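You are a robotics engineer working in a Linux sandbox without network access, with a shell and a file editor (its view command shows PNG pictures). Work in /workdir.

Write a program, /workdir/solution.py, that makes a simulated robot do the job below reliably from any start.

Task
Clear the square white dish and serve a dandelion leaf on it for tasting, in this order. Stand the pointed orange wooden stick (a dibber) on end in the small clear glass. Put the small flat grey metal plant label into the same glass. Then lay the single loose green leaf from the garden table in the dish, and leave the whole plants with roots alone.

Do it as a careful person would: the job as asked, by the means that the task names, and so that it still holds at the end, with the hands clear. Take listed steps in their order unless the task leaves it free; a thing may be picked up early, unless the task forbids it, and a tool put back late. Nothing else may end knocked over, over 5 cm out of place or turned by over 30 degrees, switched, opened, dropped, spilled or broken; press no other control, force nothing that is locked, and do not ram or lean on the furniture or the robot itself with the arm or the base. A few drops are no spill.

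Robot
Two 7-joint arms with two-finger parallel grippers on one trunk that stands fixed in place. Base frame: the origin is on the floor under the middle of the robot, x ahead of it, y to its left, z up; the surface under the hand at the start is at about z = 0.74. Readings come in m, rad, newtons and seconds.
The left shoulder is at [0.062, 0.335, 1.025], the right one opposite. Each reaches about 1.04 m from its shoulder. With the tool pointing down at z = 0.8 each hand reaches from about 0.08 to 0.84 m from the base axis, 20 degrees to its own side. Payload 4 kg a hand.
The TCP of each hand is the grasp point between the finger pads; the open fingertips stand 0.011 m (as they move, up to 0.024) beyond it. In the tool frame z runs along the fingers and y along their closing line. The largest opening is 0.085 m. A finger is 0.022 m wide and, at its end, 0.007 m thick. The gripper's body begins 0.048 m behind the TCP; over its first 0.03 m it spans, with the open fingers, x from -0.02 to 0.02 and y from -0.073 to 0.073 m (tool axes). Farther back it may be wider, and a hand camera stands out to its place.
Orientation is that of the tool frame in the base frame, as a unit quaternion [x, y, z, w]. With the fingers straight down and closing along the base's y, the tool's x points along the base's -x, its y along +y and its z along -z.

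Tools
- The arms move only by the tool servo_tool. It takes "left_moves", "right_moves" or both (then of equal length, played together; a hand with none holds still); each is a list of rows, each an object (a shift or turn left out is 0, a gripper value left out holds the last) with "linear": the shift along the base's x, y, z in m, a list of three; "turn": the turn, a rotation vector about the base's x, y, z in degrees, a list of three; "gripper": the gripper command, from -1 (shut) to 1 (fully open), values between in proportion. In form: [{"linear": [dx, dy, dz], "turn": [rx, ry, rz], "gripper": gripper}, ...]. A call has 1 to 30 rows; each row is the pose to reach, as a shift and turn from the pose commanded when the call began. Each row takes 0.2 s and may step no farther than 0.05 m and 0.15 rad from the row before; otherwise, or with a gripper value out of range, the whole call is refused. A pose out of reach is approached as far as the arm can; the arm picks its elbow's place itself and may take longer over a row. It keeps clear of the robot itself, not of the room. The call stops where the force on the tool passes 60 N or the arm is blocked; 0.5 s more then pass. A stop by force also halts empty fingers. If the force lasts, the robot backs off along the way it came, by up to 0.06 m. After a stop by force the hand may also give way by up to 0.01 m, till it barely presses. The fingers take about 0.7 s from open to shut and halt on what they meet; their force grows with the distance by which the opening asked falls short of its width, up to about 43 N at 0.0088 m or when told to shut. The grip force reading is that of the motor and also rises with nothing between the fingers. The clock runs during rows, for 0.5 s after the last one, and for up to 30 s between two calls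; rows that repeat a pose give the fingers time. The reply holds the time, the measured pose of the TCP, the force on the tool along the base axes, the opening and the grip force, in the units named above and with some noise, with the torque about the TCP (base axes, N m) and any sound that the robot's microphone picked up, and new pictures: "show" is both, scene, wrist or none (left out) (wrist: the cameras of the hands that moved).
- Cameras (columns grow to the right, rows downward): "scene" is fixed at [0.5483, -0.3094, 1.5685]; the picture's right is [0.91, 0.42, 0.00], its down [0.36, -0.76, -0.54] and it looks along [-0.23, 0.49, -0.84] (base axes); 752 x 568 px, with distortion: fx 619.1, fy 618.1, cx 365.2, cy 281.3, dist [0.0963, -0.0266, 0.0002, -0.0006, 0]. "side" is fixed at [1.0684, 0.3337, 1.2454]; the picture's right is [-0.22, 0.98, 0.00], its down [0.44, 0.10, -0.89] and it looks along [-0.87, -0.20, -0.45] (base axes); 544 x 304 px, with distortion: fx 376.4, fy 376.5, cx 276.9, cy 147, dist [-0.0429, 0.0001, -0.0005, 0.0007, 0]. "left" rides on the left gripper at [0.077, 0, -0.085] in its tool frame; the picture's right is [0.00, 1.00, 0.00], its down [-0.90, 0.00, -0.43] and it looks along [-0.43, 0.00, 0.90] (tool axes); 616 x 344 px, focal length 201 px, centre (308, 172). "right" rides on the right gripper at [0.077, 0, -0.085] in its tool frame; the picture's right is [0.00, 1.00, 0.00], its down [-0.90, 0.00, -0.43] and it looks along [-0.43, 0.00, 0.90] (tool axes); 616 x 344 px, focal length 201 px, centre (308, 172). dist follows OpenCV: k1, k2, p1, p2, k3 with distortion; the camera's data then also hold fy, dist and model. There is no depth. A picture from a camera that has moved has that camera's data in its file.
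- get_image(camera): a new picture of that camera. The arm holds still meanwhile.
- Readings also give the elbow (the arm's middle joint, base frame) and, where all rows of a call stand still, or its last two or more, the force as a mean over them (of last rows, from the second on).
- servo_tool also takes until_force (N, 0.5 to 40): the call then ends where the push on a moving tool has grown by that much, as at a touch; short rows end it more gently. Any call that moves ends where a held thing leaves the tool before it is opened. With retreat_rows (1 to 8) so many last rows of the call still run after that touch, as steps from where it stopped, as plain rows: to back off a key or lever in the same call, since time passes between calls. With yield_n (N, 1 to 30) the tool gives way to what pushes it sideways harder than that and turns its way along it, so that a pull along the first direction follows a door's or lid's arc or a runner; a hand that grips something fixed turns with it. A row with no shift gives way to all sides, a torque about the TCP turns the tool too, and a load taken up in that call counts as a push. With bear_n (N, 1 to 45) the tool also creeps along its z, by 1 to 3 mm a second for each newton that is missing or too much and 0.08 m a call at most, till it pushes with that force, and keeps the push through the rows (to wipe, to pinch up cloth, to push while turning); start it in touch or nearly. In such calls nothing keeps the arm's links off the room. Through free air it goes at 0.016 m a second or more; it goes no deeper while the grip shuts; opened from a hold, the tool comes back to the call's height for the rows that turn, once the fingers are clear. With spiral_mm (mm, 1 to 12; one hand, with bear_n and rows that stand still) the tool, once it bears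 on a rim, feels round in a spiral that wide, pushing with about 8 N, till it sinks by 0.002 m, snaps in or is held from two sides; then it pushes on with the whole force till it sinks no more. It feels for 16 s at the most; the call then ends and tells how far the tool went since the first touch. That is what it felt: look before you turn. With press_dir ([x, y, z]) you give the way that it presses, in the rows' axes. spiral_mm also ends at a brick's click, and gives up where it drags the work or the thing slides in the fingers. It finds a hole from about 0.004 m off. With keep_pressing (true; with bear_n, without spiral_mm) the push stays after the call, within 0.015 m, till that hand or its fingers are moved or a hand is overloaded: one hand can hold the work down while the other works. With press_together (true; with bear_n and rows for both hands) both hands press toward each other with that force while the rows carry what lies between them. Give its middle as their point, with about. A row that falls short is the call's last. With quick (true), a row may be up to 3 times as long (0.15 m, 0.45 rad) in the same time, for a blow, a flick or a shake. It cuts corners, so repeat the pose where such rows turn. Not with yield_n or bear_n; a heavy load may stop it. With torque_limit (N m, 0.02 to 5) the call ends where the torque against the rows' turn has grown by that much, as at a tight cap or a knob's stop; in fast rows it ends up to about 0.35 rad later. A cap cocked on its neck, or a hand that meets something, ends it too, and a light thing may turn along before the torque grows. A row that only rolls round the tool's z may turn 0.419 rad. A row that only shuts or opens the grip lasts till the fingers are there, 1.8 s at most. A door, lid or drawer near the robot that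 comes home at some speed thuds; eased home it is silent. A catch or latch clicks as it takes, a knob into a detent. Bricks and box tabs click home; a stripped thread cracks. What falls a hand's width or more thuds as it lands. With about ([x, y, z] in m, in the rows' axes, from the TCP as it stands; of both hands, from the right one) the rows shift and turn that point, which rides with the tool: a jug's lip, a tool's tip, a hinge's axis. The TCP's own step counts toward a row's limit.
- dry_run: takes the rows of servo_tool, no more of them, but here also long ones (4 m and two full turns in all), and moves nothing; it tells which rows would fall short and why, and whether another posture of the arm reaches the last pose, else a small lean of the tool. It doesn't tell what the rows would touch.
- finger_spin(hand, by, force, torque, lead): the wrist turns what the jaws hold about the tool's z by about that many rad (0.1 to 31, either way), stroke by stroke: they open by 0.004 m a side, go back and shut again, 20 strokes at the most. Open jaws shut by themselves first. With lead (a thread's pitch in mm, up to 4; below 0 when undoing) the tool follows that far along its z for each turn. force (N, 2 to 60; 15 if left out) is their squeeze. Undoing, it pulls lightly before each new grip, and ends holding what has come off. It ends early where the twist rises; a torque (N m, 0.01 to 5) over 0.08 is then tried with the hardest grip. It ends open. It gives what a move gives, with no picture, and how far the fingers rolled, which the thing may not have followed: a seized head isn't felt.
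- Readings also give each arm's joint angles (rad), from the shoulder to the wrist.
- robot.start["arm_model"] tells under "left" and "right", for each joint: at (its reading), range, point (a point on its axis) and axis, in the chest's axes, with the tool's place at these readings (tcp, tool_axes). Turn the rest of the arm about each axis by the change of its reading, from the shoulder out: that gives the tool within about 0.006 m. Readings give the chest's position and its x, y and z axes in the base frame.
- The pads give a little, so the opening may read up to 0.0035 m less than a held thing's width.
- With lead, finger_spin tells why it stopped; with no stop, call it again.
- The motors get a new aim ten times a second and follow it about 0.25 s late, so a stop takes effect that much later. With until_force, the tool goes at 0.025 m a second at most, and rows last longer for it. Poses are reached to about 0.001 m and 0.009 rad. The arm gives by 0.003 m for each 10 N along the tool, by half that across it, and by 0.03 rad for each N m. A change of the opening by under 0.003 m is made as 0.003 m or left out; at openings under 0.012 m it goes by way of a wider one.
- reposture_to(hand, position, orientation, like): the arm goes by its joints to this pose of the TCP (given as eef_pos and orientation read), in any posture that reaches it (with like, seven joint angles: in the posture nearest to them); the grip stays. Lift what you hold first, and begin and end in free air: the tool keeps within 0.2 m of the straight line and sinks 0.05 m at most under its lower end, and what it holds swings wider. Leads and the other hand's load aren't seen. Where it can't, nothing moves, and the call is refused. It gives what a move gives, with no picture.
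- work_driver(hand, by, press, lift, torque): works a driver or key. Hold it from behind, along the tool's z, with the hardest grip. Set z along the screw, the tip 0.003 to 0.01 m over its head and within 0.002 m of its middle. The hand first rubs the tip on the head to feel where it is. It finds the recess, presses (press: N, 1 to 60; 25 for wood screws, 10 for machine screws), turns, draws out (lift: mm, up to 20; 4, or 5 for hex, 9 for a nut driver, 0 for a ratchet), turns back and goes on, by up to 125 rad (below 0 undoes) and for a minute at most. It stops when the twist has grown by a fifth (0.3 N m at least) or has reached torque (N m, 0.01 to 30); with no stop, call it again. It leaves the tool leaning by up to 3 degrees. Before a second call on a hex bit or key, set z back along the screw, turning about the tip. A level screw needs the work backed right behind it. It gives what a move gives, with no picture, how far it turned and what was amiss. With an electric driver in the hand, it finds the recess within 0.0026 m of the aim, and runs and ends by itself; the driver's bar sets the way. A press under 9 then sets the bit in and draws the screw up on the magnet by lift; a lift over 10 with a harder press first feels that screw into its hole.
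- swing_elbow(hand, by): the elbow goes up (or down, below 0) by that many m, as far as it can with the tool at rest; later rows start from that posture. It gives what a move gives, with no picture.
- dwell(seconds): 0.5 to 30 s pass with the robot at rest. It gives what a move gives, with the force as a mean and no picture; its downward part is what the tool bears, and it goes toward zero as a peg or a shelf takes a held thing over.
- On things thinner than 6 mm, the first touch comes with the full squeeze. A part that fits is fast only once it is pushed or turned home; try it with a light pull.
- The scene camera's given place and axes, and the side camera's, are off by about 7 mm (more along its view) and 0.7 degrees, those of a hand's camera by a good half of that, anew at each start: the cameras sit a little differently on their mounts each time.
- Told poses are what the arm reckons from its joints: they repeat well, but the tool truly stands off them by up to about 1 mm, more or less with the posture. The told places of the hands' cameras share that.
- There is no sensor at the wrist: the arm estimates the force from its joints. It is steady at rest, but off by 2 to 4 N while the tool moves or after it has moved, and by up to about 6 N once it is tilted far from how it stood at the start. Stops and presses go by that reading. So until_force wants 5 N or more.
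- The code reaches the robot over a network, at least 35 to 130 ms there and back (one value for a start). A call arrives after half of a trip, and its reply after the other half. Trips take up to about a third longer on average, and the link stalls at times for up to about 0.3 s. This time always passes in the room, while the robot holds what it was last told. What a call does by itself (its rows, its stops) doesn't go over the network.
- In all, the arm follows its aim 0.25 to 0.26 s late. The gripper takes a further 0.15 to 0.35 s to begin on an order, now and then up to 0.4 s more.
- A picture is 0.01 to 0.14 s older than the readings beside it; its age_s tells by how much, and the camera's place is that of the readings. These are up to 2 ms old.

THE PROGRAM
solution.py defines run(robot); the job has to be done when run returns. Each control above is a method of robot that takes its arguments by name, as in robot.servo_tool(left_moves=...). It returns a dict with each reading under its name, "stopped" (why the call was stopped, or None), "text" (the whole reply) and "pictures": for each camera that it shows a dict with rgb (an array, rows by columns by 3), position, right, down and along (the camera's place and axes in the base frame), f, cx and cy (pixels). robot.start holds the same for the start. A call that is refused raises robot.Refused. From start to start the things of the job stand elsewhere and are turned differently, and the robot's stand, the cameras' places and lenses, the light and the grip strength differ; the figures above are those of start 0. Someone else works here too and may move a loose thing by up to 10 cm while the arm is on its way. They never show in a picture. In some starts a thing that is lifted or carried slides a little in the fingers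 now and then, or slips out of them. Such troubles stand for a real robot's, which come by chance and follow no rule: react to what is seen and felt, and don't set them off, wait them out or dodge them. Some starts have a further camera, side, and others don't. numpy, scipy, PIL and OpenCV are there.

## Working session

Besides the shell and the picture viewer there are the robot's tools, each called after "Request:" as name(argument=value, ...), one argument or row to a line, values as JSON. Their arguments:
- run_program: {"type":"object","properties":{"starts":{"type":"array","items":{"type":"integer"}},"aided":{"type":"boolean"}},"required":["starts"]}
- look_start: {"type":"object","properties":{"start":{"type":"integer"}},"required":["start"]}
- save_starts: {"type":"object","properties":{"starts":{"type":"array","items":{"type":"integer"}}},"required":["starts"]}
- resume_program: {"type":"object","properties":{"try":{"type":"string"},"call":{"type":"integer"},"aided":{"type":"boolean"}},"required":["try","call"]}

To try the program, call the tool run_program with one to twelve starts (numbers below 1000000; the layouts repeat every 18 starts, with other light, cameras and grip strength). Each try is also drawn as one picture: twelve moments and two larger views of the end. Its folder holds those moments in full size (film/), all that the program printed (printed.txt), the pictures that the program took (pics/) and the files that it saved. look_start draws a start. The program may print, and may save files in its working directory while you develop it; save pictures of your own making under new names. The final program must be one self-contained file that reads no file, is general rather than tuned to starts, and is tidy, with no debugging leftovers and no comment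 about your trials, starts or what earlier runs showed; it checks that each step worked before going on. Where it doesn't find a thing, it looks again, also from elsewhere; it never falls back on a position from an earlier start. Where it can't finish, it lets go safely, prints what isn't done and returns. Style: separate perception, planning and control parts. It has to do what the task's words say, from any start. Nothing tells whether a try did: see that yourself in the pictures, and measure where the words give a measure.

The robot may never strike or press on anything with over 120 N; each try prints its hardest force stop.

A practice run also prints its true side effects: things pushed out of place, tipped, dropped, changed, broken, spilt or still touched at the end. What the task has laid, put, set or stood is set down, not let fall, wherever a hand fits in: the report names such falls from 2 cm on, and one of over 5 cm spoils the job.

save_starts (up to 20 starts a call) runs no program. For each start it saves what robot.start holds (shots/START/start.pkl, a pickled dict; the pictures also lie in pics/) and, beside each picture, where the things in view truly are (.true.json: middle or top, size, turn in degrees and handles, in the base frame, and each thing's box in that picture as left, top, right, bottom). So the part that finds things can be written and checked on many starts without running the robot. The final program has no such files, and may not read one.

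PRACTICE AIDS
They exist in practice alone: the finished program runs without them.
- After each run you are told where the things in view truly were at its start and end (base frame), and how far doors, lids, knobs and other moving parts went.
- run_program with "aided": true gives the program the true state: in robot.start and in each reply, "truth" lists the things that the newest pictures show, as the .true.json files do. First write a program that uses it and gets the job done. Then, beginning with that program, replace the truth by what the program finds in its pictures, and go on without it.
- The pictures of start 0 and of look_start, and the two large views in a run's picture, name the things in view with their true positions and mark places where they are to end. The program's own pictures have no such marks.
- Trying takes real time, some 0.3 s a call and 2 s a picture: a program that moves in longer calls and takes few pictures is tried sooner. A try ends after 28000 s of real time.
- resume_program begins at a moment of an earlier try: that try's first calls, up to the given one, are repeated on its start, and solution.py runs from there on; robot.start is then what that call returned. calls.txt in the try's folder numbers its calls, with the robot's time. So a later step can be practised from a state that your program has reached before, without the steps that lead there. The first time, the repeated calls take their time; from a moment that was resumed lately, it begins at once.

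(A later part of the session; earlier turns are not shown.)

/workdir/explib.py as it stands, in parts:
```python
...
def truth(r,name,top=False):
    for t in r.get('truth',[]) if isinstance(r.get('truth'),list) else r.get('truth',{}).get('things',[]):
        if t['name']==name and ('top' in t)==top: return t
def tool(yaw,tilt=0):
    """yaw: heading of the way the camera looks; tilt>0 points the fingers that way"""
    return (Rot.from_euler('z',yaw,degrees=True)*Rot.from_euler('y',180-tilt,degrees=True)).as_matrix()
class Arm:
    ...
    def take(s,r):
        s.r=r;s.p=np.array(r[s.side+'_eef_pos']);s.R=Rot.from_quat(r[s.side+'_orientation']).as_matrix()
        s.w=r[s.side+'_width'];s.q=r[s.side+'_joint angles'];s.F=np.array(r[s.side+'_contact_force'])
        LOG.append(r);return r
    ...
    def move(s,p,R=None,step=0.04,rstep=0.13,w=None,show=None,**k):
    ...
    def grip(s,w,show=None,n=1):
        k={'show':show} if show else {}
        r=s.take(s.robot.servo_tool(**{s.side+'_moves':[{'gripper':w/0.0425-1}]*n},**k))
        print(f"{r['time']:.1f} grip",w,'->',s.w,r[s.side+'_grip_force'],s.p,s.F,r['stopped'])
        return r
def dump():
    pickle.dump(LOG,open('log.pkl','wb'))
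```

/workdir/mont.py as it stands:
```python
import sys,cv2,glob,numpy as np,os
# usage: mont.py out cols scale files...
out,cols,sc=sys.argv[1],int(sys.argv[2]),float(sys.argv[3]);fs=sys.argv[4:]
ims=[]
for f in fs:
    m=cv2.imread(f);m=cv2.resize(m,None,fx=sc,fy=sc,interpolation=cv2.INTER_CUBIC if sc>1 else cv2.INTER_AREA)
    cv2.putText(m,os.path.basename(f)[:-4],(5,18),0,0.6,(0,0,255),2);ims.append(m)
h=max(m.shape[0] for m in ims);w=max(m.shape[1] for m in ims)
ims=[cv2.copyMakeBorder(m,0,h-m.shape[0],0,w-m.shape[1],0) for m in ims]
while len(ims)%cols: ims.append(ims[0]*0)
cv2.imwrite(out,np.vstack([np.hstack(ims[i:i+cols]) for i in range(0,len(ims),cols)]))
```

```bash
cd /workdir; cat > pr.sh <<'E'
sed -e "s/'size': \[[^]]*\], //; s/'name': //; s/stopped in row.*/STOP/; s/ q \[[^]]*\]//" $1/printed.txt | cut -c1-${2:-200}
E
sh pr.sh runs/004_start12 | head -50; ls runs/004_start12/pics | grep left.png | tr '\n' ' '; python3 mont.py v/a.png 3 1 $(ls runs/004_start12/pics/*left.png | sed -n '2p;4p;5p;7p;8p;10p;11p;13p;14p;15p;16p;17p')
```

```text
2.8 move right [ 0.3  -0.42  1.08] -> [ 0.2996 -0.4203  1.08  ] ang 0.21 w 0.0852 gf 0.1 F [-0.7  0.9 -0.6] None
6.3 move left [0.48 0.18 0.93] -> [0.4798 0.1794 0.9298] ang 0.25 w 0.0852 gf 0.1 F [-0.7  0.6 -0.4] None
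9.9 move left [0.44 0.15 0.9 ] -> [0.44   0.1509 0.8998] ang 0.33 w 0.026 gf 0.0 F [ 0.5 -1.4  0.3] None
[ 0.18280316 -0.26957479 -0.94546943]
11.8 move left [0.46   0.1319 0.8157] -> [0.4603 0.1313 0.8158] ang 0.41 w 0.026 gf 0.0 F [0.  0.8 0.4] None
14.2 move left [0.4673 0.1211 0.7779] -> [0.4669 0.1218 0.7784] ang 0.21 w 0.026 gf 0.1 F [-0.7 -0.3 -0.1] None
   T {'wooden dibber', 'centre': [0.48, 0.113, 0.76], 'yaw': 161.0, 'tilt': 5, 'foot_top_z': [0.745, 0.774]}
   T {'square dish', 'centre': [0.527, 0.141, 0.749], 'yaw': 71.0, 'tilt': 1, 'foot_top_z': [0.74, 0.757]}
15.6 grip 0 -> 0.0152 33.7 [0.4672 0.1218 0.7789] [-0.4 -0.8  2.5] None
   T {'wooden dibber', 'centre': [0.481, 0.113, 0.76], 'yaw': 162.0, 'tilt': 7, 'foot_top_z': [0.745, 0.775]}
   T {'square dish', 'centre': [0.527, 0.141, 0.748], 'yaw': 71.0, 'tilt': 1, 'foot_top_z': [0.74, 0.757]}
in hand [0.06929071 0.00046729 0.04486072] [-9.37754465e-01 -3.96940052e-04 -3.47298728e-01]
17.4 move left [0.4672 0.1218 0.8689] -> [0.4677 0.1212 0.8689] ang 0.00 w 0.0152 gf 34.1 F [-1.4 -0.2 -0.9] None
   T {'wooden dibber', 'centre': [0.481, 0.113, 0.849], 'yaw': 162.0, 'tilt': 7, 'foot_top_z': [0.834, 0.865]}
   T {'square dish', 'centre': [0.527, 0.141, 0.748], 'yaw': 71.0, 'tilt': 1, 'foot_top_z': [0.74, 0.757]}
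23.5 move left [0.4696 0.298  0.9066] -> [0.4696 0.2989 0.9057] ang 0.48 w 0.0152 gf 33.6 F [ 0.1  2.6 -0.6] None
   T {'wooden dibber', 'centre': [0.47, 0.287, 0.884], 'yaw': -87.0, 'tilt': 72, 'foot_top_z': [0.82, 0.948]}
pred centre [0.47017771 0.28677252 0.88446135]
25.5 move left [0.4696 0.298  0.8516] -> [0.469  0.2975 0.8512] ang 0.10 w 0.0152 gf 34.0 F [-0.6  0.6  0.3] None
   T {'wooden dibber', 'centre': [0.469, 0.286, 0.829], 'yaw': -86.0, 'tilt': 72, 'foot_top_z': [0.765, 0.893]}
   T {'small glass', 'centre': [0.47, 0.297, 0.769], 'yaw': 34.0, 'tilt': 0, 'foot_top_z': [0.74, 0.798]}
27.2 move left [0.4696 0.288  0.8356] -> [0.4694 0.288  0.8363] ang 0.10 w 0.0152 gf 34.0 F [-0.7  2.2  0.3] None
   T {'wooden dibber', 'centre': [0.469, 0.276, 0.814], 'yaw': -86.0, 'tilt': 71, 'foot_top_z': [0.75, 0.878]}
   T {'small glass', 'centre': [0.47, 0.297, 0.769], 'yaw': 34.0, 'tilt': 0, 'foot_top_z': [0.74, 0.798]}
28.9 move left [0.4696 0.288  0.8286] -> [0.4699 0.2877 0.835 ] ang 0.21 w 0.0152 gf 34.4 F [-0.8  2.5  1. ] STOP
   T {'wooden dibber', 'centre': [0.47, 0.276, 0.813], 'yaw': -86.0, 'tilt': 72, 'foot_top_z': [0.749, 0.877]}
   T {'small glass', 'centre': [0.47, 0.297, 0.769], 'yaw': 34.0, 'tilt': 1, 'foot_top_z': [0.74, 0.799]}
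30.4 grip 0.03 -> 0.0296 0.0 [0.4699 0.2877 0.835 ] [-0.7  2.2  0.1] None
   T {'wooden dibber', 'centre': [0.464, 0.278, 0.813], 'yaw': -117.0, 'tilt': 79, 'foot_top_z': [0.747, 0.878]}
   T {'small glass', 'centre': [0.47, 0.297, 0.769], 'yaw': 34.0, 'tilt': 0, 'foot_top_z': [0.74, 0.798]}
32.4 move left [0.4698 0.327  0.8659] -> [0.4697 0.327  0.866 ] ang 0.51 w 0.0296 gf 0.1 F [-1.   0.8 -0.4] None
   T {'wooden dibber', 'centre': [0.464, 0.278, 0.813], 'yaw': -116.0, 'tilt': 79, 'foot_top_z': [0.747, 0.878]}
   T {'small glass', 'centre': [0.47, 0.297, 0.769], 'yaw': 34.0, 'tilt': 0, 'foot_top_z': [0.74, 0.798]}
34.0 move left [0.4697 0.327  0.946 ] -> [0.4695 0.3274 0.9461] ang 0.16 w 0.0296 gf 0.0 F [ 0.2  1.4 -0.7] None
   T {'wooden dibber', 'centre': [0.464, 0.278, 0.813], 'yaw': -116.0, 'tilt': 79, 'foot_top_z': [0.747, 0.878]}
   T {'small glass', 'centre': [0.47, 0.297, 0.769], 'yaw': 34.0, 'tilt': 0, 'foot_top_z': [0.74, 0.798]}
38.3 move left [0.46 0.13 0.9 ] -> [0.4602 0.1293 0.8996] ang 0.25 w 0.0196 gf 0.0 F [-0.5  0.6 -0.4] None
   T {'wooden dibber', 'centre': [0.464, 0.278, 0.813], 'yaw': -116.0, 'tilt': 79, 'foot_top_z': [0.747, 0.878]}
   T {'zinc plant label', 'centre': [0.514, 0.121, 0.747], 'yaw': -22.0, 'tilt': 1, 'foot_top_z': [0.745, 0.748]}
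40.3 move left [0.4968 0.128  0.802 ] -> [0.4968 0.1291 0.8018] ang 0.20 w 0.0196 gf 0.1 F [ 0.2 -0.9 -0.7] None
41.5 move left [0.4968 0.128  0.776 ] -> [0.4959 0.128  0.7759] ang 0.29 w 0.0196 gf 0.0 F [ 1.2  0.2 -0.1] None
43.7 move left [0.4968 0.128  0.768 ] -> [0.4975 0.1271 0.7719] ang 0.32 w 0.0196 gf 0.1 F [-0.7  0.6  1.7] STOP
   T {'zinc plant label', 'centre': [0.515, 0.121, 0.747], 'yaw': -22.0, 'tilt': 1, 'foot_top_z': [0.745, 0.748]}
   T {'square dish', 'centre': [0.528, 0.142, 0.748], 'yaw': 71.0, 'tilt': 1, 'foot_top_z': [0.74, 0.757]}
corner [0.49347998 0.12886574 0.74586691]
45.2 grip 0.0 -> 0.0 27.3 [0.4975 0.1264 0.7725] [-0.4 -1.3  2.7] None
   T {'zinc plant label', 'centre': [0.515, 0.121, 0.741], 'yaw': -16.0, 'tilt': 1, 'foot_top_z': [0.74, 0.742]}
   T {'square dish', 'centre': [0.528, 0.143, 0.749], 'yaw': 71.0, 'tilt': 1, 'foot_top_z': [0.74, 0.757]}
47.2 move left [0.4975 0.1264 0.7925] -> [0.498  0.1275 0.7915] ang 0.11 w 0.0 gf 27.2 F [ 0.   0.2 -0.6] None
   T {'zinc plant label', 'centre': [0.515, 0.121, 0.741], 'yaw': -16.0, 'tilt': 0, 'foot_top_z': [0.74, 0.742]}
000_left.png 004_left.png 005_left.png 006_left.png 007_left.png 008_left.png 009_left.png 010_left.png 011_left.png 012_left.png 013_left.png 014_left.png 015_left.png 016_left.png 017_left.png 019_left.png 020_left.png 021_left.png 022_left.png 023_left.png 026_left.png 
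```

View /workdir/v/a.png

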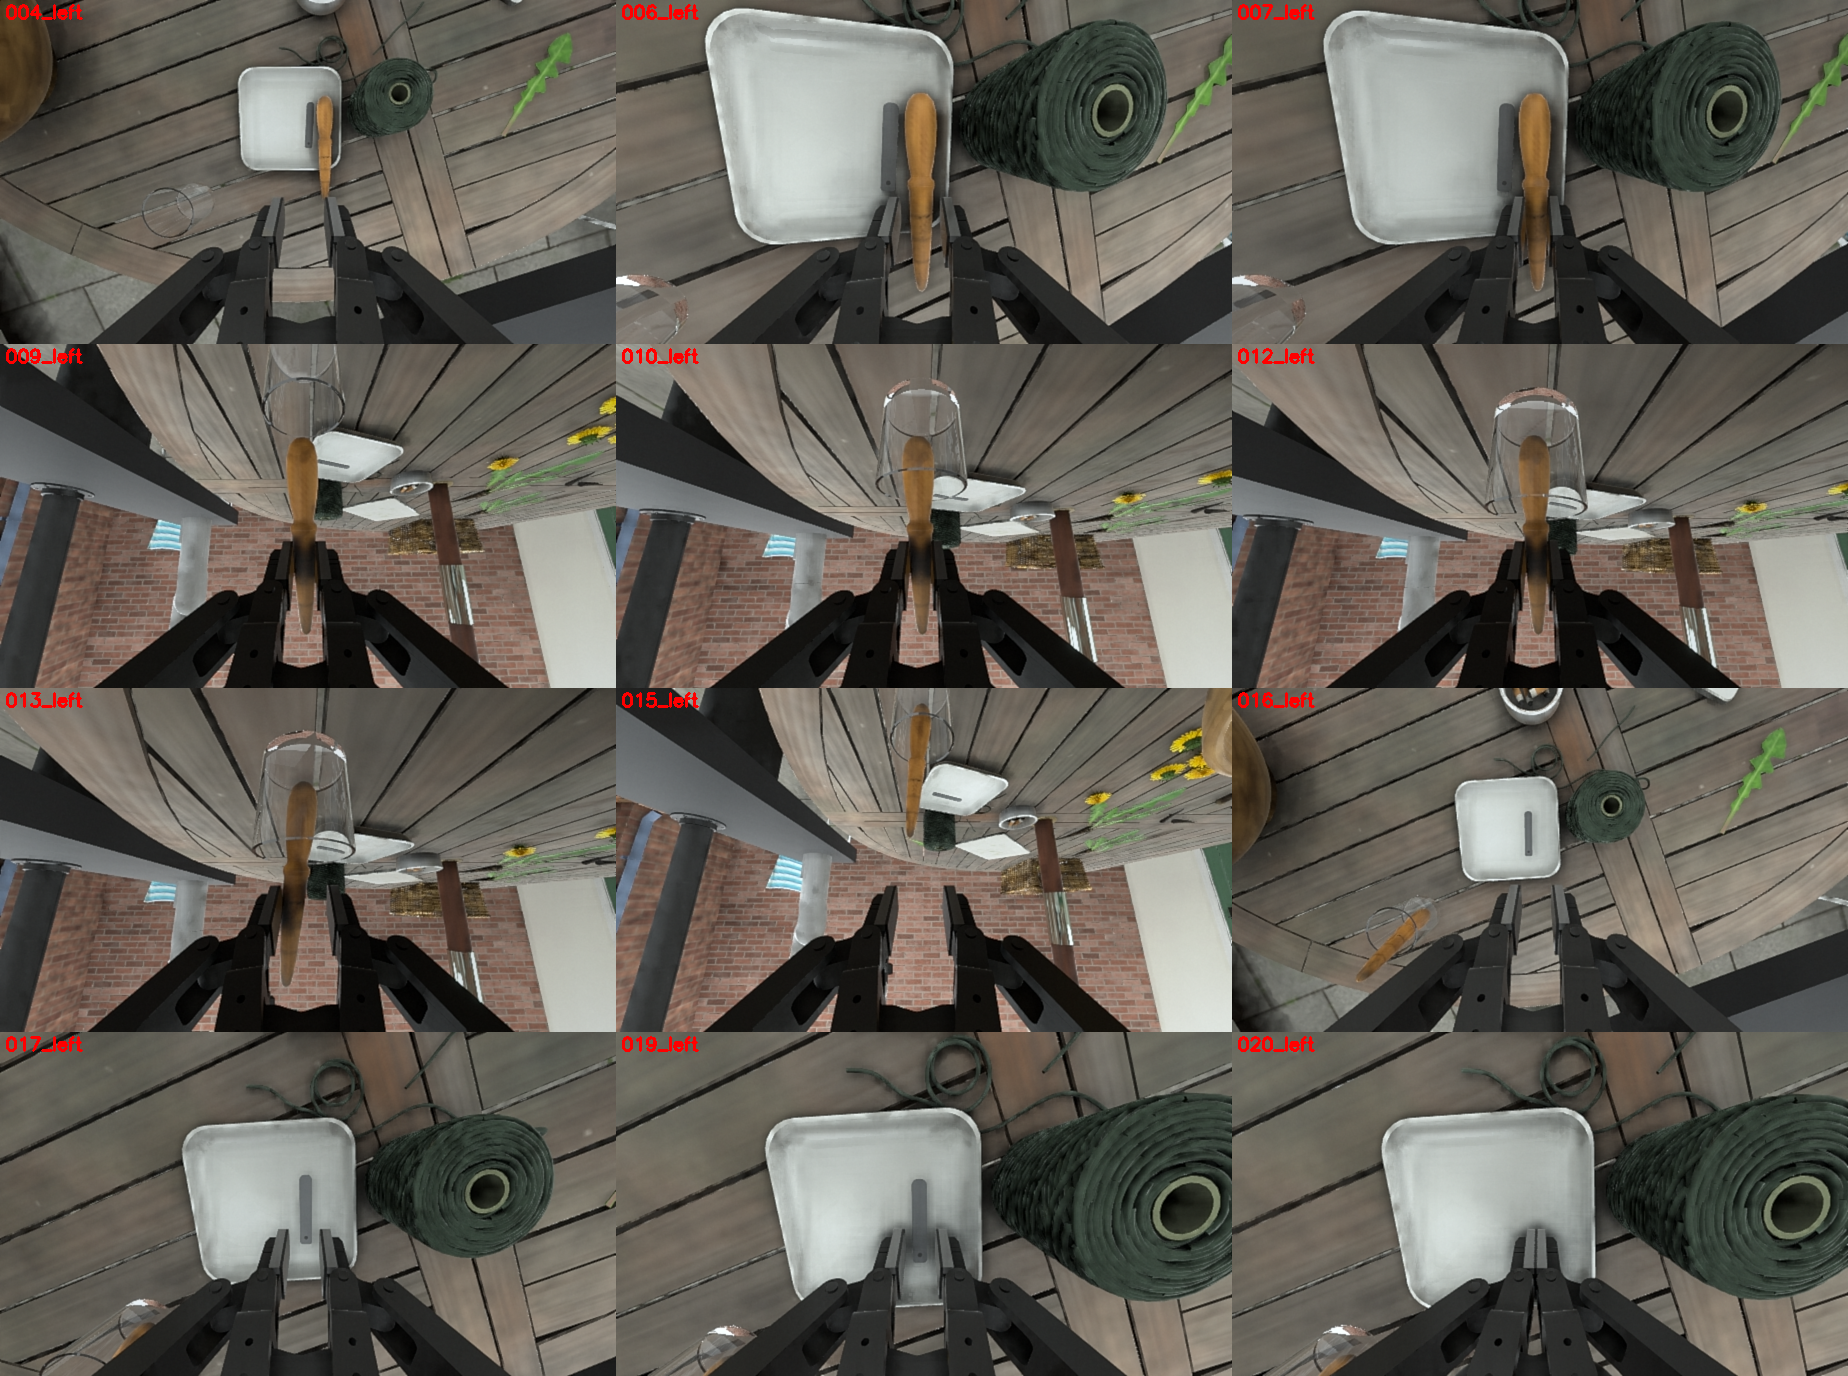

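```bash
cd /workdir; cat runs/004_start12/calls.txt | tr '\n' ';'; cat > exp4.py <<'E'
def run(robot):
    try: go(robot)
    finally: dump()
def D(yaw,el=0):
    a,e=np.radians([yaw,el]);return np.array([np.cos(a)*np.cos(e),np.sin(a)*np.cos(e),np.sin(e)])
def show(r,*names):
    for n in names: print('   T',truth(r,n))
Z=np.array([0,0,1.])
def go(robot):
    L=Arm(robot,'left')
    r=L.move([0.48,0.13,0.87],tool(-202,-10),w=0.018,show='wrist');show(r,'zinc plant label')
    t=truth(r,'zinc plant label');u=D(t['yaw']+180);c=np.array(t['centre'])
    R=tool(t['yaw']+180,TILT)
    corner=c+ALONG*u;corner[2]=0.746
    P=corner-R@np.array([-0.011,0,0.024])
    L.move(P+0.03*Z,R,step=0.02)
    L.move(P+0.004*Z,R,step=0.01)
    r=L.move(P-0.004*Z,R,step=0.001,until_force=5,show='wrist');show(r,'zinc plant label','square dish')
    print('corner',L.p+L.R@np.array([-0.011,0,0.024]))
    if PRESS:
        r=L.take(robot.servo_tool(left_moves=[dict(linear=[0,0,-PRESS])]*2));print(L.p,L.F)
    for w in WS:
        r=L.grip(w,show='wrist',n=2);show(r,'zinc plant label')
    r=L.move(L.p+0.02*Z,step=0.004,show='wrist');show(r,'zinc plant label','square dish')
    r=L.move(L.p+0.08*Z,step=0.02,show='wrist');show(r,'zinc plant label')
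    r=L.move(L.p,tool(-160,55),rstep=0.08,show='wrist');show(r,'zinc plant label')
    L.take(robot.dwell(seconds=10))
    r=L.grip(WS[-1],show='wrist');show(r,'zinc plant label')
E
(cat explib.py exp4.py; echo "TILT=0;ALONG=0.034;PRESS=0;WS=[0.008]") > solution.py
```

```text
1 2.8 s servo_tool;2 6.3 s servo_tool;3 9.9 s servo_tool;4 11.8 s servo_tool;5 14.2 s servo_tool;6 15.6 s servo_tool;7 17.4 s servo_tool;8 23.5 s servo_tool;9 25.5 s servo_tool;10 27.2 s servo_tool;11 28.9 s servo_tool;12 30.4 s servo_tool;13 32.4 s servo_tool;14 34.0 s servo_tool;15 38.3 s servo_tool;16 40.3 s servo_tool;17 41.5 s servo_tool;18 43.7 s servo_tool;19 45.2 s servo_tool;20 47.2 s servo_tool;21 48.8 s servo_tool;22 52.9 s servo_tool;23 73.5 s dwell;24 74.3 s servo_tool;
```

Request:
resume_program(
  try="004_start12",
  call=15,
  aided=true,
)

```text
start 12: the program ran to its end; ended at 64 s after 10 calls; force stops 0; side effects: none; picture: runs/005_start12/film.png
truly, at the start (base frame, m): wooden dibber middle [0.48, 0.113, 0.76], turned 161.0 degrees; small glass top [0.47, 0.297, 0.749], turned 34.0 degrees; zinc plant label middle [0.514, 0.121, 0.747], turned -22.0 degrees; dandelion leaf middle [0.47, -0.171, 0.741], its own corners [[0.418, -0.118, 0.741], [0.481, -0.215, 0.743], [0.514, -0.204, 0.743], [0.423, -0.114, 0.741]], 100% lying open; dish top [0.527, 0.141, 0.746], turned 71.0 degrees; small glass middle [0.47, 0.297, 0.769], turned 34.0 degrees; twine spool middle [0.506, 0.036, 0.778], turned 90.0 degrees; short twine middle [0.591, -0.023, 0.741]; twine end middle [0.552, 0.032, 0.752]; cigarette stub middle [0.661, 0.046, 0.76], turned 98.0 degrees; cigarette stub middle [0.668, 0.036, 0.753], turned 170.0 degrees; twine coil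 middle [0.592, 0.064, 0.742]; wooden salad bowl middle [0.715, 0.46, 0.795], turned 90.0 degrees; cigarette stub middle [0.675, 0.048, 0.76], turned 78.0 degrees; cigarette stub middle [0.674, 0.047, 0.753], turned -174.0 degrees; chopping board middle [0.714, -0.21, 0.744], turned -48.0 degrees
truly, at the end (base frame, m): wooden dibber middle [0.464, 0.278, 0.813], turned -116.0 degrees; small glass top [0.47, 0.297, 0.749], turned 34.0 degrees; zinc plant label middle [0.515, 0.122, 0.747], turned -22.0 degrees; dandelion leaf middle [0.47, -0.171, 0.741], its own corners [[0.418, -0.118, 0.741], [0.481, -0.215, 0.743], [0.514, -0.204, 0.743], [0.423, -0.114, 0.741]], 100% lying open; dish top [0.528, 0.142, 0.746], turned 71.0 degrees; square dish middle [0.528, 0.142, 0.749], turned 71.0 degrees; twine spool middle [0.506, 0.036, 0.778], turned 90.0 degrees; twine end middle [0.552, 0.032, 0.752]; twine coil middle [0.592, 0.064, 0.742]; small glass middle [0.47, 0.297, 0.769], turned 34.0 degrees; cigarette stub middle [0.661, 0.046, 0.76], turned 98.0 degrees; cigarette stub middle [0.667, 0.058, 0.753], turned 174.0 degrees; cigarette stub middle [0.672, 0.069, 0.753], turned -178.0 degrees; short twine middle [0.591, -0.023, 0.741]; cigarette stub middle [0.675, 0.048, 0.76], turned 78.0 degrees; ashtray middle [0.67, 0.052, 0.753], turned 90.0 degrees
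294 0.8005] ang 0.48 w 0.0196 gf 0.0 F [ 0.2 -1.2  0.7] q [0.113, 0.766, -0.499, 1.716, 0.482, 0.782, -0.456] None
42.1 move left [0.4927 0.1296 0.774 ] -> [0.4928 0.1293 0.7734] ang 0.22 w 0.0196 gf 0.0 F [-0.1 -0.4  0.9] q [0.141, 0.812, -0.461, 1.73, 0.513, 0.723, -0.483] None
44.1 move left [0.4927 0.1296 0.766 ] -> [0.4929 0.1303 0.7699] ang 0.47 w 0.0196 gf 0.1 F [ 0.1 -0.4  2.4] q [0.147, 0.815, -0.452, 1.733, 0.513, 0.712, -0.494] stopped in row 7 (left hand): the force on the tool changed by as much as was asked; the commanded pose now lies on the row's line, as far along as the tool got
   T {'name': 'zinc plant label', 'centre': [0.515, 0.121, 0.747], 'size': [0.058, 0.01, 0.002], 'yaw': -22.0, 'tilt': 1, 'foot_top_z': [0.745, 0.748]}
   T {'name': 'square dish', 'centre': [0.528, 0.142, 0.749], 'size': [0.125, 0.124, 0.015], 'yaw': 71.0, 'tilt': 1, 'foot_top_z': [0.74, 0.757]}
corner [0.48272603 0.13438101 0.74588259]
45.6 grip 0.008 -> 0.0075 0.0 [0.4932 0.13   0.7713] [ 0.3 -1.8  3.7] None
   T {'name': 'zinc plant label', 'centre': [0.515, 0.122, 0.747], 'size': [0.058, 0.01, 0.002], 'yaw': -22.0, 'tilt': 4, 'foot_top_z': [0.745, 0.749]}
47.6 move left [0.4932 0.13   0.7913] -> [0.493  0.1294 0.79  ] ang 0.11 w 0.0075 gf 0.1 F [-0.2  0.  -2.1] q [0.134, 0.782, -0.471, 1.723, 0.49, 0.756, -0.475] None
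   T {'name': 'zinc plant label', 'centre': [0.515, 0.122, 0.747], 'size': [0.058, 0.01, 0.002], 'yaw': -22.0, 'tilt': 1, 'foot_top_z': [0.745, 0.748]}
   T {'name': 'square dish', 'centre': [0.528, 0.142, 0.749], 'size': [0.125, 0.124, 0.015], 'yaw': 71.0, 'tilt': 1, 'foot_top_z': [0.74, 0.757]}
49.2 move left [0.493  0.1294 0.87  ] -> [0.4925 0.13   0.8697] ang 0.00 w 0.0075 gf 0.1 F [ 1.2 -0.2  0.1] q [0.093, 0.653, -0.538, 1.653, 0.398, 0.944, -0.398] None
   T {'name': 'zinc plant label', 'centre': [0.515, 0.122, 0.747], 'size': [0.058, 0.01, 0.002], 'yaw': -22.0, 'tilt': 1, 'foot_top_z': [0.745, 0.748]}
53.0 move left [0.4925 0.13   0.8697] -> [0.4929 0.1301 0.87  ] ang 0.16 w 0.0075 gf 0.0 F [ 0.1  0.8 -0.5] q [0.019, 1.253, -0.482, 0.77, -0.126, 1.946, -0.719] None
   T {'name': 'zinc plant label', 'centre': [0.515, 0.122, 0.747], 'size': [0.058, 0.01, 0.002], 'yaw': -22.0, 'tilt': 1, 'foot_top_z': [0.745, 0.748]}
64.4 grip 0.008 -> 0.0075 0.1 [0.4928 0.1301 0.87  ] [ 0.1  0.7 -0.4] None
   T {'name': 'zinc plant label', 'centre': [0.515, 0.122, 0.747], 'size': [0.058, 0.01, 0.002], 'yaw': -22.0, 'tilt': 1, 'foot_top_z': [0.745, 0.748]}
```

```bash
cd /workdir; cat > zoom.py <<'E'
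import sys,cv2,numpy as np,os
out,cols,z=sys.argv[1],int(sys.argv[2]),float(sys.argv[3]);x0,y0,x1,y1=map(int,sys.argv[4].split(','));fs=sys.argv[5:]
ims=[]
for f in fs:
    m=cv2.imread(f)[y0:y1,x0:x1];m=cv2.resize(m,None,fx=z,fy=z,interpolation=cv2.INTER_CUBIC)
    m=(255*(m/255.)**0.8).astype(np.uint8)
    cv2.putText(m,os.path.basename(f)[:-4],(5,18),0,0.6,(0,0,255),2);ims.append(m)
while len(ims)%cols: ims.append(ims[0]*0)
cv2.imwrite(out,np.vstack([np.hstack(ims[i:i+cols]) for i in range(0,len(ims),cols)]))
E
ls runs/005_start12/pics/*left.png; python3 zoom.py v/a.png 3 4 240,110,380,260 $(ls runs/005_start12/pics/*left.png | tail -6 | head -3)
```

```text
runs/005_start12/pics/022_left.png
runs/005_start12/pics/023_left.png
runs/005_start12/pics/026_left.png
runs/005_start12/pics/028_left.png
runs/005_start12/pics/029_left.png
runs/005_start12/pics/030_left.png
runs/005_start12/pics/032_left.png
runs/005_start12/pics/035_left.png
```

View /workdir/v/a.png

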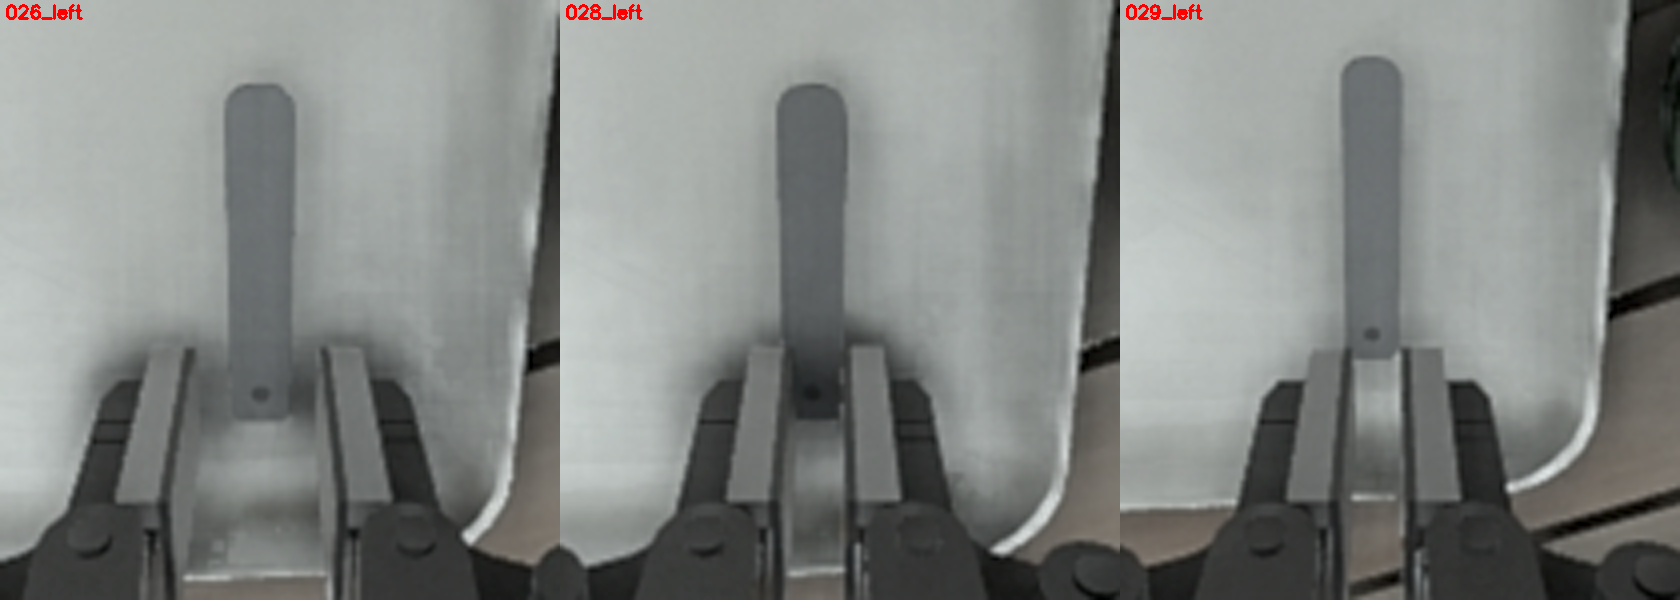

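```bash
cd /workdir; cat > exp5.py <<'E'
def run(robot):
    try: go(robot)
    finally: dump()
def D(yaw,el=0):
    a,e=np.radians([yaw,el]);return np.array([np.cos(a)*np.cos(e),np.sin(a)*np.cos(e),np.sin(e)])
def st(r,tag):
    t=truth(r,'zinc plant label') or {}
    print('##',tag,r['left_eef_pos'],'w',r['left_width'],'gf',r['left_grip_force'],'F',r['left_contact_force'],'|',t.get('centre'),t.get('yaw'),t.get('tilt'),t.get('foot_top_z'))
Z=np.array([0,0,1.])
def go(robot):
    L=Arm(robot,'left')
    for TILT,ALONG,PRESS,OPEN,WS in VAR:
        print('## ----',TILT,ALONG,PRESS,OPEN,WS)
        r=L.move([0.49,0.13,0.83],tool(-202,-10),w=OPEN,show='wrist')
        t=truth(r,'zinc plant label')
        if t is None or t['centre'][2]<0.744 or t['centre'][2]>0.76: return
        u=D(t['yaw']+180);c=np.array(t['centre'])
        R=tool(t['yaw']+180,TILT)
        corner=c+ALONG*u;corner[2]=0.746
        P=corner-R@np.array([-0.011,0,0.024])
        L.move(P+0.03*Z,R,step=0.02)
        L.move(P+0.004*Z,R,step=0.01)
        r=L.move(P-0.004*Z,R,step=0.001,until_force=5,show='wrist');st(r,'touch')
        if PRESS:
            r=L.take(robot.servo_tool(left_moves=[dict(linear=[0,0,-PRESS])]*2));st(r,'press')
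        for w in WS:
            r=L.grip(w,show='wrist',n=2);st(r,'grip %g'%w)
        P=L.p.copy()
        r=L.move(L.p+0.015*Z,step=0.004,show='wrist');st(r,'lift')
        L.take(robot.dwell(seconds=5));r=L.grip(WS[-1],show='wrist');st(r,'wait')
        r=L.move(P+0.001*Z,step=0.004);L.grip(OPEN)
        L.move(L.p+0.02*Z,step=0.01)
E
(cat explib.py exp5.py; echo "VAR=[(0,0.030,0,0.018,[0.005]),(0,0.030,0.002,0.018,[0.008,0.005]),(0,0.030,0,0.018,[0.0])]") > solution.py
```

```text
(no output)
```

Request:
resume_program(
  try="004_start12",
  call=15,
  aided=true,
)

```text
start 12: the program ran to its end; ended at 98 s after 35 calls; force stops 0; side effects: none; picture: runs/006_start12/film.png
truly, at the start (base frame, m): wooden dibber middle [0.48, 0.113, 0.76], turned 161.0 degrees; small glass top [0.47, 0.297, 0.749], turned 34.0 degrees; zinc plant label middle [0.514, 0.121, 0.747], turned -22.0 degrees; dandelion leaf middle [0.47, -0.171, 0.741], its own corners [[0.418, -0.118, 0.741], [0.481, -0.215, 0.743], [0.514, -0.204, 0.743], [0.423, -0.114, 0.741]], 100% lying open; dish top [0.527, 0.141, 0.746], turned 71.0 degrees; small glass middle [0.47, 0.297, 0.769], turned 34.0 degrees; twine spool middle [0.506, 0.036, 0.778], turned 90.0 degrees; short twine middle [0.591, -0.023, 0.741]; twine end middle [0.552, 0.032, 0.752]; cigarette stub middle [0.661, 0.046, 0.76], turned 98.0 degrees; cigarette stub middle [0.668, 0.036, 0.753], turned 170.0 degrees; twine coil middle [0.592, 0.064, 0.742]; wooden salad bowl middle [0.715, 0.46, 0.795], turned 90.0 degrees; cigarette stub middle [0.675, 0.048, 0.76], turned 78.0 degrees; cigarette stub middle [0.674, 0.047, 0.753], turned -174.0 degrees; chopping board middle [0.714, -0.21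, 0.744], turned -48.0 degrees
truly, at the end (base frame, m): wooden dibber middle [0.464, 0.278, 0.813], turned -116.0 degrees; small glass top [0.47, 0.297, 0.749], turned 34.0 degrees; zinc plant label middle [0.516, 0.124, 0.741], turned -25.0 degrees; dandelion leaf middle [0.47, -0.171, 0.741], its own corners [[0.418, -0.118, 0.741], [0.481, -0.215, 0.743], [0.514, -0.204, 0.743], [0.423, -0.114, 0.741]], 100% lying open; dish top [0.528, 0.142, 0.746], turned 72.0 degrees; square dish middle [0.528, 0.142, 0.749], turned 72.0 degrees; twine spool middle [0.506, 0.036, 0.778], turned 90.0 degrees; twine end middle [0.552, 0.032, 0.752]; twine coil middle [0.592, 0.064, 0.742]; small glass middle [0.47, 0.297, 0.769], turned 34.0 degrees; cigarette stub middle [0.661, 0.046, 0.76], turned 98.0 degrees; short twine middle [0.591, -0.023, 0.741]; cigarette stub middle [0.667, 0.058, 0.753], turned 174.0 degrees; cigarette stub middle [0.672, 0.069, 0.753], turned -178.0 degrees; ashtray middle [0.67, 0.052, 0.753], turned 90.0 degrees; cigarette stub middle [0.675, 0.048, 0.76], turned 78.0 degrees
0.7861] w 0.0056 gf 0.1 F [-0.2, -0.1, 0.5] | [0.516, 0.123, 0.747] -23.0 1 [0.745, 0.748]
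76.6 move left [0.4982 0.1265 0.7727] -> [0.4984 0.1271 0.7728] ang 0.00 w 0.0056 gf 0.1 F [0.2 0.8 0.2] q [0.161, 0.812, -0.435, 1.716, 0.492, 0.716, -0.461] None
77.8 grip 0.018 -> 0.0175 0.0 [0.4984 0.1271 0.7729] [0.1 0.8 0.1] None
79.0 move left [0.4984 0.1271 0.7929] -> [0.4983 0.127  0.7929] ang 0.00 w 0.0175 gf 0.1 F [ 0.4 -0.6 -0.9] q [0.148, 0.777, -0.454, 1.707, 0.469, 0.759, -0.443] None
## ---- 0 0.03 0 0.018 [0.0]
80.2 move left [0.49 0.13 0.83] -> [0.4902 0.1296 0.8297] ang 0.10 w 0.0175 gf 0.1 F [ 0.9 -1.4 -0.5] q [0.141, 0.614, -0.433, 1.89, 0.508, 0.562, -0.513] None
81.2 move left [0.4985 0.1304 0.8   ] -> [0.4983 0.1301 0.7998] ang 0.35 w 0.0175 gf 0.1 F [0.4 0.  1.3] q [0.129, 0.766, -0.466, 1.7, 0.454, 0.78, -0.407] None
82.4 move left [0.4985 0.1304 0.774 ] -> [0.4983 0.1311 0.7738] ang 0.36 w 0.0175 gf 0.1 F [ 0.1  0.7 -0.5] q [0.15, 0.813, -0.436, 1.707, 0.475, 0.733, -0.424] None
84.8 move left [0.4985 0.1304 0.766 ] -> [0.4984 0.1303 0.7701] ang 0.42 w 0.0175 gf 0.0 F [ 0.  -0.3  0.9] q [0.164, 0.815, -0.422, 1.716, 0.483, 0.717, -0.438] stopped in row 9 (left hand): the force on the tool changed by as much as was asked; the commanded pose now lies on the row's line, as far along as the tool got
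## touch [0.4984, 0.1303, 0.7701] w 0.0175 gf 0.0 F [0.0, -0.3, 0.9] | [0.516, 0.123, 0.747] -23.0 1 [0.745, 0.748]
86.2 grip 0.0 -> 0.0 27.0 [0.4986 0.1303 0.7706] [-0.8 -0.6  2.6] None
## grip 0 [0.4986, 0.1303, 0.7706] w 0.0 gf 27.0 F [-0.8, -0.6, 2.6] | [0.516, 0.124, 0.741] -25.0 0 [0.74, 0.742]
87.8 move left [0.4986 0.1303 0.7856] -> [0.499  0.1298 0.7849] ang 0.00 w 0.0 gf 27.4 F [ 0.2 -0.7 -0.8] q [0.155, 0.791, -0.436, 1.705, 0.468, 0.75, -0.426] None
## lift [0.499, 0.1298, 0.7849] w 0.0 gf 27.4 F [0.2, -0.7, -0.8] | [0.516, 0.124, 0.741] -25.0 1 [0.74, 0.742]
94.3 grip 0.0 -> 0.0 27.8 [0.4988 0.1297 0.7848] [ 0.3 -0.7 -0.8] None
## wait [0.4988, 0.1297, 0.7848] w 0.0 gf 27.8 F [0.3, -0.7, -0.8] | [0.516, 0.124, 0.741] -25.0 1 [0.74, 0.742]
95.7 move left [0.4986 0.1303 0.7716] -> [0.4986 0.1309 0.7712] ang 0.11 w 0.0 gf 27.2 F [ 0.1 -0.2  1.2] q [0.164, 0.813, -0.421, 1.714, 0.48, 0.719, -0.433] None
97.1 grip 0.018 -> 0.0179 0.1 [0.4984 0.131  0.771 ] [-0.1 -0.1  1.4] None
98.3 move left [0.4984 0.131  0.791 ] -> [0.4987 0.1312 0.7919] ang 0.16 w 0.0179 gf 0.1 F [-0.2  0.4 -0.3] q [0.152, 0.777, -0.44, 1.705, 0.457, 0.764, -0.415] None
```

```bash
cd /workdir; grep '##' runs/006*/printed.txt
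```

```text
## ---- 0 0.03 0 0.018 [0.005]
## touch [0.4966, 0.1283, 0.77] w 0.0196 gf 0.1 F [-0.1, 0.2, 1.8] | [0.514, 0.121, 0.747] -22.0 1 [0.745, 0.748]
## grip 0.005 [0.497, 0.1282, 0.7712] w 0.0056 gf 0.6 F [-0.4, -0.3, 3.9] | [0.515, 0.121, 0.747] -22.0 1 [0.745, 0.748]
## lift [0.4962, 0.1283, 0.7846] w 0.0056 gf 0.1 F [-0.5, 0.4, -0.3] | [0.515, 0.121, 0.747] -22.0 1 [0.745, 0.748]
## wait [0.4964, 0.1283, 0.7848] w 0.0056 gf 0.0 F [-0.4, 0.4, -0.4] | [0.515, 0.121, 0.747] -22.0 1 [0.745, 0.748]
## ---- 0 0.03 0.002 0.018 [0.008, 0.005]
## touch [0.4976, 0.1276, 0.77] w 0.0175 gf 0.1 F [-0.4, -0.7, 1.6] | [0.515, 0.121, 0.747] -22.0 1 [0.745, 0.748]
## press [0.4978, 0.1276, 0.7698] w 0.0175 gf 0.0 F [-1.0, 0.1, 5.4] | [0.515, 0.121, 0.746] -22.0 1 [0.745, 0.748]
## grip 0.008 [0.4981, 0.1268, 0.7716] w 0.0081 gf 0.0 F [-0.6, -0.8, 1.4] | [0.516, 0.123, 0.747] -23.0 1 [0.745, 0.748]
## grip 0.005 [0.4982, 0.1265, 0.7717] w 0.0056 gf 0.1 F [-0.5, -0.6, 0.5] | [0.516, 0.123, 0.747] -23.0 1 [0.745, 0.748]
## lift [0.4983, 0.1267, 0.7862] w 0.0056 gf 0.1 F [-0.2, -0.2, 0.5] | [0.516, 0.123, 0.747] -23.0 1 [0.745, 0.748]
## wait [0.4983, 0.1267, 0.7861] w 0.0056 gf 0.1 F [-0.2, -0.1, 0.5] | [0.516, 0.123, 0.747] -23.0 1 [0.745, 0.748]
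## ---- 0 0.03 0 0.018 [0.0]
## touch [0.4984, 0.1303, 0.7701] w 0.0175 gf 0.0 F [0.0, -0.3, 0.9] | [0.516, 0.123, 0.747] -23.0 1 [0.745, 0.748]
## grip 0 [0.4986, 0.1303, 0.7706] w 0.0 gf 27.0 F [-0.8, -0.6, 2.6] | [0.516, 0.124, 0.741] -25.0 0 [0.74, 0.742]
## lift [0.499, 0.1298, 0.7849] w 0.0 gf 27.4 F [0.2, -0.7, -0.8] | [0.516, 0.124, 0.741] -25.0 1 [0.74, 0.742]
## wait [0.4988, 0.1297, 0.7848] w 0.0 gf 27.8 F [0.3, -0.7, -0.8] | [0.516, 0.124, 0.741] -25.0 1 [0.74, 0.742]
```

```bash
cd /workdir; cat > exp6.py <<'E'
def run(robot):
    try: go(robot)
    finally: dump()
def D(yaw,el=0):
    a,e=np.radians([yaw,el]);return np.array([np.cos(a)*np.cos(e),np.sin(a)*np.cos(e),np.sin(e)])
def st(r,tag):
    t=truth(r,'zinc plant label') or {}
    open('out.txt','a').write(' '.join(map(str,(tag,r['time'],r['left_eef_pos'],'w',r['left_width'],'gf',r['left_grip_force'],'F',r['left_contact_force'],'|',t.get('centre'),t.get('yaw'),t.get('tilt'),t.get('foot_top_z'),r['stopped'],'\n'))))
def print(*a):pass
Z=np.array([0,0,1.])
def G(w): return w/0.0425-1
def go(robot):
    L=Arm(robot,'left')
    for OFF,TILT,ALONG,BEAR,OPEN,WS in VAR:
        open('out.txt','a').write(str(('----',OFF,TILT,ALONG,BEAR,OPEN,WS))+'\n')
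        r=L.move([0.49,0.13,0.83],tool(-202,-10),w=OPEN,show='wrist')
        t=truth(r,'zinc plant label')
        if t is None or t['centre'][2]<0.744 or t['centre'][2]>0.76: return
        u=D(t['yaw']+180);c=np.array(t['centre'])+OFF*D(t['yaw']+90)
        R=tool(t['yaw']+180,TILT)
        corner=c+ALONG*u;corner[2]=0.746
        P=corner-R@np.array([-0.011,0,0.024])
        L.move(P+0.03*Z,R,step=0.02)
        L.move(P+0.004*Z,R,step=0.01)
        r=L.move(P-0.004*Z,R,step=0.001,until_force=5);st(r,'touch')
        if BEAR>0:
            r=L.take(robot.servo_tool(left_moves=[{}]*3,bear_n=BEAR));st(r,'bear')
            rows=[dict(gripper=G(w)) for w in WS]
            r=L.take(robot.servo_tool(left_moves=rows+rows[-1:]*2,bear_n=BEAR,show='wrist'));st(r,'shut')
            open('out.txt','a').write(r['text'].split('\n')[-1]+'\n')
        else:
            r=L.take(robot.servo_tool(left_moves=[dict(linear=[0,0,BEAR])]*2));st(r,'press')
            for w in WS:
                r=L.grip(w,n=2);st(r,'grip %g'%w)
                open('out.txt','a').write(r['text'].split('\n')[-1]+'\n')
        P=L.p.copy()
        r=L.move(L.p+0.015*Z,step=0.004,show='wrist');st(r,'lift')
        if r['left_grip_force']>3:
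            L.take(robot.dwell(seconds=5));r=L.grip(WS[-1],show='wrist');st(r,'wait')
            r=L.move(P+0.001*Z,step=0.004);L.grip(OPEN)
            L.move(L.p+0.02*Z,step=0.01)
E
(cat explib.py exp6.py; echo "VAR=[(0.03,0,0.0,-0.002,0.018,[0.008,0.005]),(0.03,0,0.0,8,0.018,[0.006]),(0,0,0.02,8,0.018,[0.006]),(0,0,0.02,15,0.018,[0.014,0.006])]") > solution.py
```

```text
(no output)
```

Request:
resume_program(
  try="004_start12",
  call=15,
  aided=true,
)

```text
start 12: the program ran to its end; ended at 86 s after 29 calls; force stops 0; side effects: none; picture: runs/007_start12/film.png
truly, at the start (base frame, m): wooden dibber middle [0.48, 0.113, 0.76], turned 161.0 degrees; small glass top [0.47, 0.297, 0.749], turned 34.0 degrees; zinc plant label middle [0.514, 0.121, 0.747], turned -22.0 degrees; dandelion leaf middle [0.47, -0.171, 0.741], its own corners [[0.418, -0.118, 0.741], [0.481, -0.215, 0.743], [0.514, -0.204, 0.743], [0.423, -0.114, 0.741]], 100% lying open; dish top [0.527, 0.141, 0.746], turned 71.0 degrees; small glass middle [0.47, 0.297, 0.769], turned 34.0 degrees; twine spool middle [0.506, 0.036, 0.778], turned 90.0 degrees; short twine middle [0.591, -0.023, 0.741]; twine end middle [0.552, 0.032, 0.752]; cigarette stub middle [0.661, 0.046, 0.76], turned 98.0 degrees; cigarette stub middle [0.668, 0.036, 0.753], turned 170.0 degrees; twine coil middle [0.592, 0.064, 0.742]; wooden salad bowl middle [0.715, 0.46, 0.795], turned 90.0 degrees; cigarette stub middle [0.675, 0.048, 0.76], turned 78.0 degrees; cigarette stub middle [0.674, 0.047, 0.753], turned -174.0 degrees; chopping board middle [0.714, -0.21, 0.744], turned -48.0 degrees
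truly, at the end (base frame, m): wooden dibber middle [0.464, 0.278, 0.813], turned -116.0 degrees; small glass top [0.47, 0.297, 0.749], turned 34.0 degrees; zinc plant label middle [0.518, 0.132, 0.746], turned -24.0 degrees; dandelion leaf middle [0.47, -0.171, 0.741], its own corners [[0.418, -0.118, 0.741], [0.481, -0.215, 0.743], [0.514, -0.204, 0.743], [0.423, -0.114, 0.741]], 100% lying open; dish top [0.531, 0.146, 0.745], turned 70.0 degrees; square dish middle [0.531, 0.146, 0.747], turned 70.0 degrees; twine spool middle [0.506, 0.036, 0.778], turned 90.0 degrees; twine end middle [0.553, 0.033, 0.752]; twine coil middle [0.592, 0.064, 0.742]; small glass middle [0.47, 0.297, 0.769], turned 34.0 degrees; cigarette stub middle [0.661, 0.046, 0.76], turned 98.0 degrees; cigarette stub middle [0.667, 0.058, 0.753], turned 174.0 degrees; cigarette stub middle [0.672, 0.069, 0.753], turned -178.0 degrees; short twine middle [0.591, -0.023, 0.741]; ashtray middle [0.67, 0.052, 0.753], turned 90.0 degrees; cigarette stub middle [0.675, 0.048, 0.76], turned 78.0 degrees
```

```bash
cd /workdir; cut -c1-260 runs/007*/out.txt
```

```text
('----', 0.03, 0, 0.0, -0.002, 0.018, [0.008, 0.005])
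touch 44.1 [0.5362, 0.1449, 0.7703] w 0.0168 gf 0.1 F [-0.7, -0.4, 2.9] | [0.515, 0.121, 0.747] -22.0 1 [0.746, 0.748] stopped in row 8 (left hand): the force on the tool changed by as much as was asked; the commanded pose now lies on the row's line, as far al
press 45.1 [0.5364, 0.1447, 0.77] w 0.0168 gf 0.3 F [-1.2, -0.3, 5.1] | [0.515, 0.121, 0.747] -22.0 1 [0.746, 0.748] None 
grip 0.008 50.9 [0.5363, 0.1441, 0.7702] w 0.0081 gf 0.6 F [-0.3, -0.9, 3.8] | [0.516, 0.124, 0.747] -22.0 1 [0.746, 0.748] None 
chest axes: [[1.0, 0.0, 0.0001], [0.0, 1.0, 0.0], [-0.0001, 0.0, 1.0]]
grip 0.005 52.5 [0.5367, 0.1456, 0.77] w 0.0036 gf 0.0 F [-0.4, 1.6, 4.0] | [0.516, 0.123, 0.747] -22.0 1 [0.746, 0.748] None 
chest axes: [[1.0, 0.0, 0.0001], [0.0, 1.0, 0.0], [-0.0001, 0.0, 1.0]]
lift 54.1 [0.5351, 0.145, 0.7828] w 0.004 gf 0.0 F [0.2, 0.1, -0.7] | [0.516, 0.123, 0.747] -22.0 1 [0.745, 0.748] None 
('----', 0.03, 0, 0.0, 8, 0.018, [0.006])
touch 60.2 [0.5382, 0.1466, 0.7702] w 0.0179 gf 0.0 F [-0.7, 1.6, 1.9] | [0.516, 0.123, 0.747] -22.0 1 [0.746, 0.748] stopped in row 8 (left hand): the force on the tool changed by as much as was asked; the commanded pose now lies on the row's line, as far alo
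bear 61.4 [0.5382, 0.1466, 0.7697] w 0.0179 gf 0.1 F [-2.0, 2.3, 8.0] | [0.516, 0.123, 0.746] -22.0 0 [0.745, 0.747] None 
shut 63.2 [0.5385, 0.1449, 0.7698] w 0.0064 gf 0.1 F [-2.0, -1.4, 8.2] | [0.517, 0.126, 0.746] -24.0 0 [0.745, 0.747] None 
chest axes: [[1.0, 0.0, 0.0002], [0.0, 1.0, 0.0001], [-0.0002, -0.0001, 1.0]]
lift 64.8 [0.5378, 0.1465, 0.7803] w 0.006 gf 0.1 F [-0.6, -0.4, 0.0] | [0.516, 0.126, 0.747] -24.0 1 [0.745, 0.748] None 
('----', 0, 0, 0.02, 8, 0.018, [0.006])
touch 70.7 [0.5085, 0.1296, 0.7702] w 0.0179 gf 0.0 F [0.4, -0.1, 1.9] | [0.516, 0.125, 0.746] -24.0 1 [0.745, 0.748] stopped in row 8 (left hand): the force on the tool changed by as much as was asked; the commanded pose now lies on the row's line, as far alo
bear 71.9 [0.5085, 0.1297, 0.7695] w 0.0179 gf 0.0 F [-0.2, -0.9, 7.7] | [0.517, 0.125, 0.746] -24.0 0 [0.745, 0.747] None 
shut 73.7 [0.5092, 0.1286, 0.7701] w 0.0068 gf 0.1 F [1.1, 0.0, 5.9] | [0.517, 0.128, 0.746] -24.0 0 [0.745, 0.747] None 
chest axes: [[1.0, 0.0, 0.0001], [0.0, 1.0, 0.0], [-0.0001, 0.0, 1.0]]
lift 75.3 [0.5078, 0.1294, 0.7816] w 0.0068 gf 0.1 F [0.0, 0.3, -0.8] | [0.517, 0.13, 0.746] -24.0 0 [0.745, 0.747] None 
('----', 0, 0, 0.02, 15, 0.018, [0.014, 0.006])
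touch 81.4 [0.5093, 0.1337, 0.7693] w 0.0175 gf 0.1 F [2.3, -0.5, 0.5] | [0.517, 0.13, 0.746] -24.0 0 [0.745, 0.746] stopped in row 8 (left hand): the force on the tool changed by as much as was asked; the commanded pose now lies on the row's line, as far alon
bear 82.6 [0.5094, 0.1335, 0.7691] w 0.0175 gf 0.1 F [-2.1, 1.5, 16.1] | [0.517, 0.13, 0.746] -24.0 0 [0.745, 0.746] None 
shut 84.3 [0.5111, 0.1329, 0.7708] w 0.0 gf 0.2 F [1.6, -0.7, 0.4] | [0.518, 0.131, 0.746] -23.0 0 [0.745, 0.747] stopped in row 3 (left hand): the held thing left the tool; the commanded pose is now the measured one 
stopped in row 3 (left hand): the held thing left the tool; the commanded pose is now the measured one
lift 85.9 [0.5115, 0.1325, 0.786] w 0.006 gf 0.1 F [-0.7, -0.4, -0.3] | [0.518, 0.132, 0.746] -24.0 0 [0.745, 0.747] None 
```

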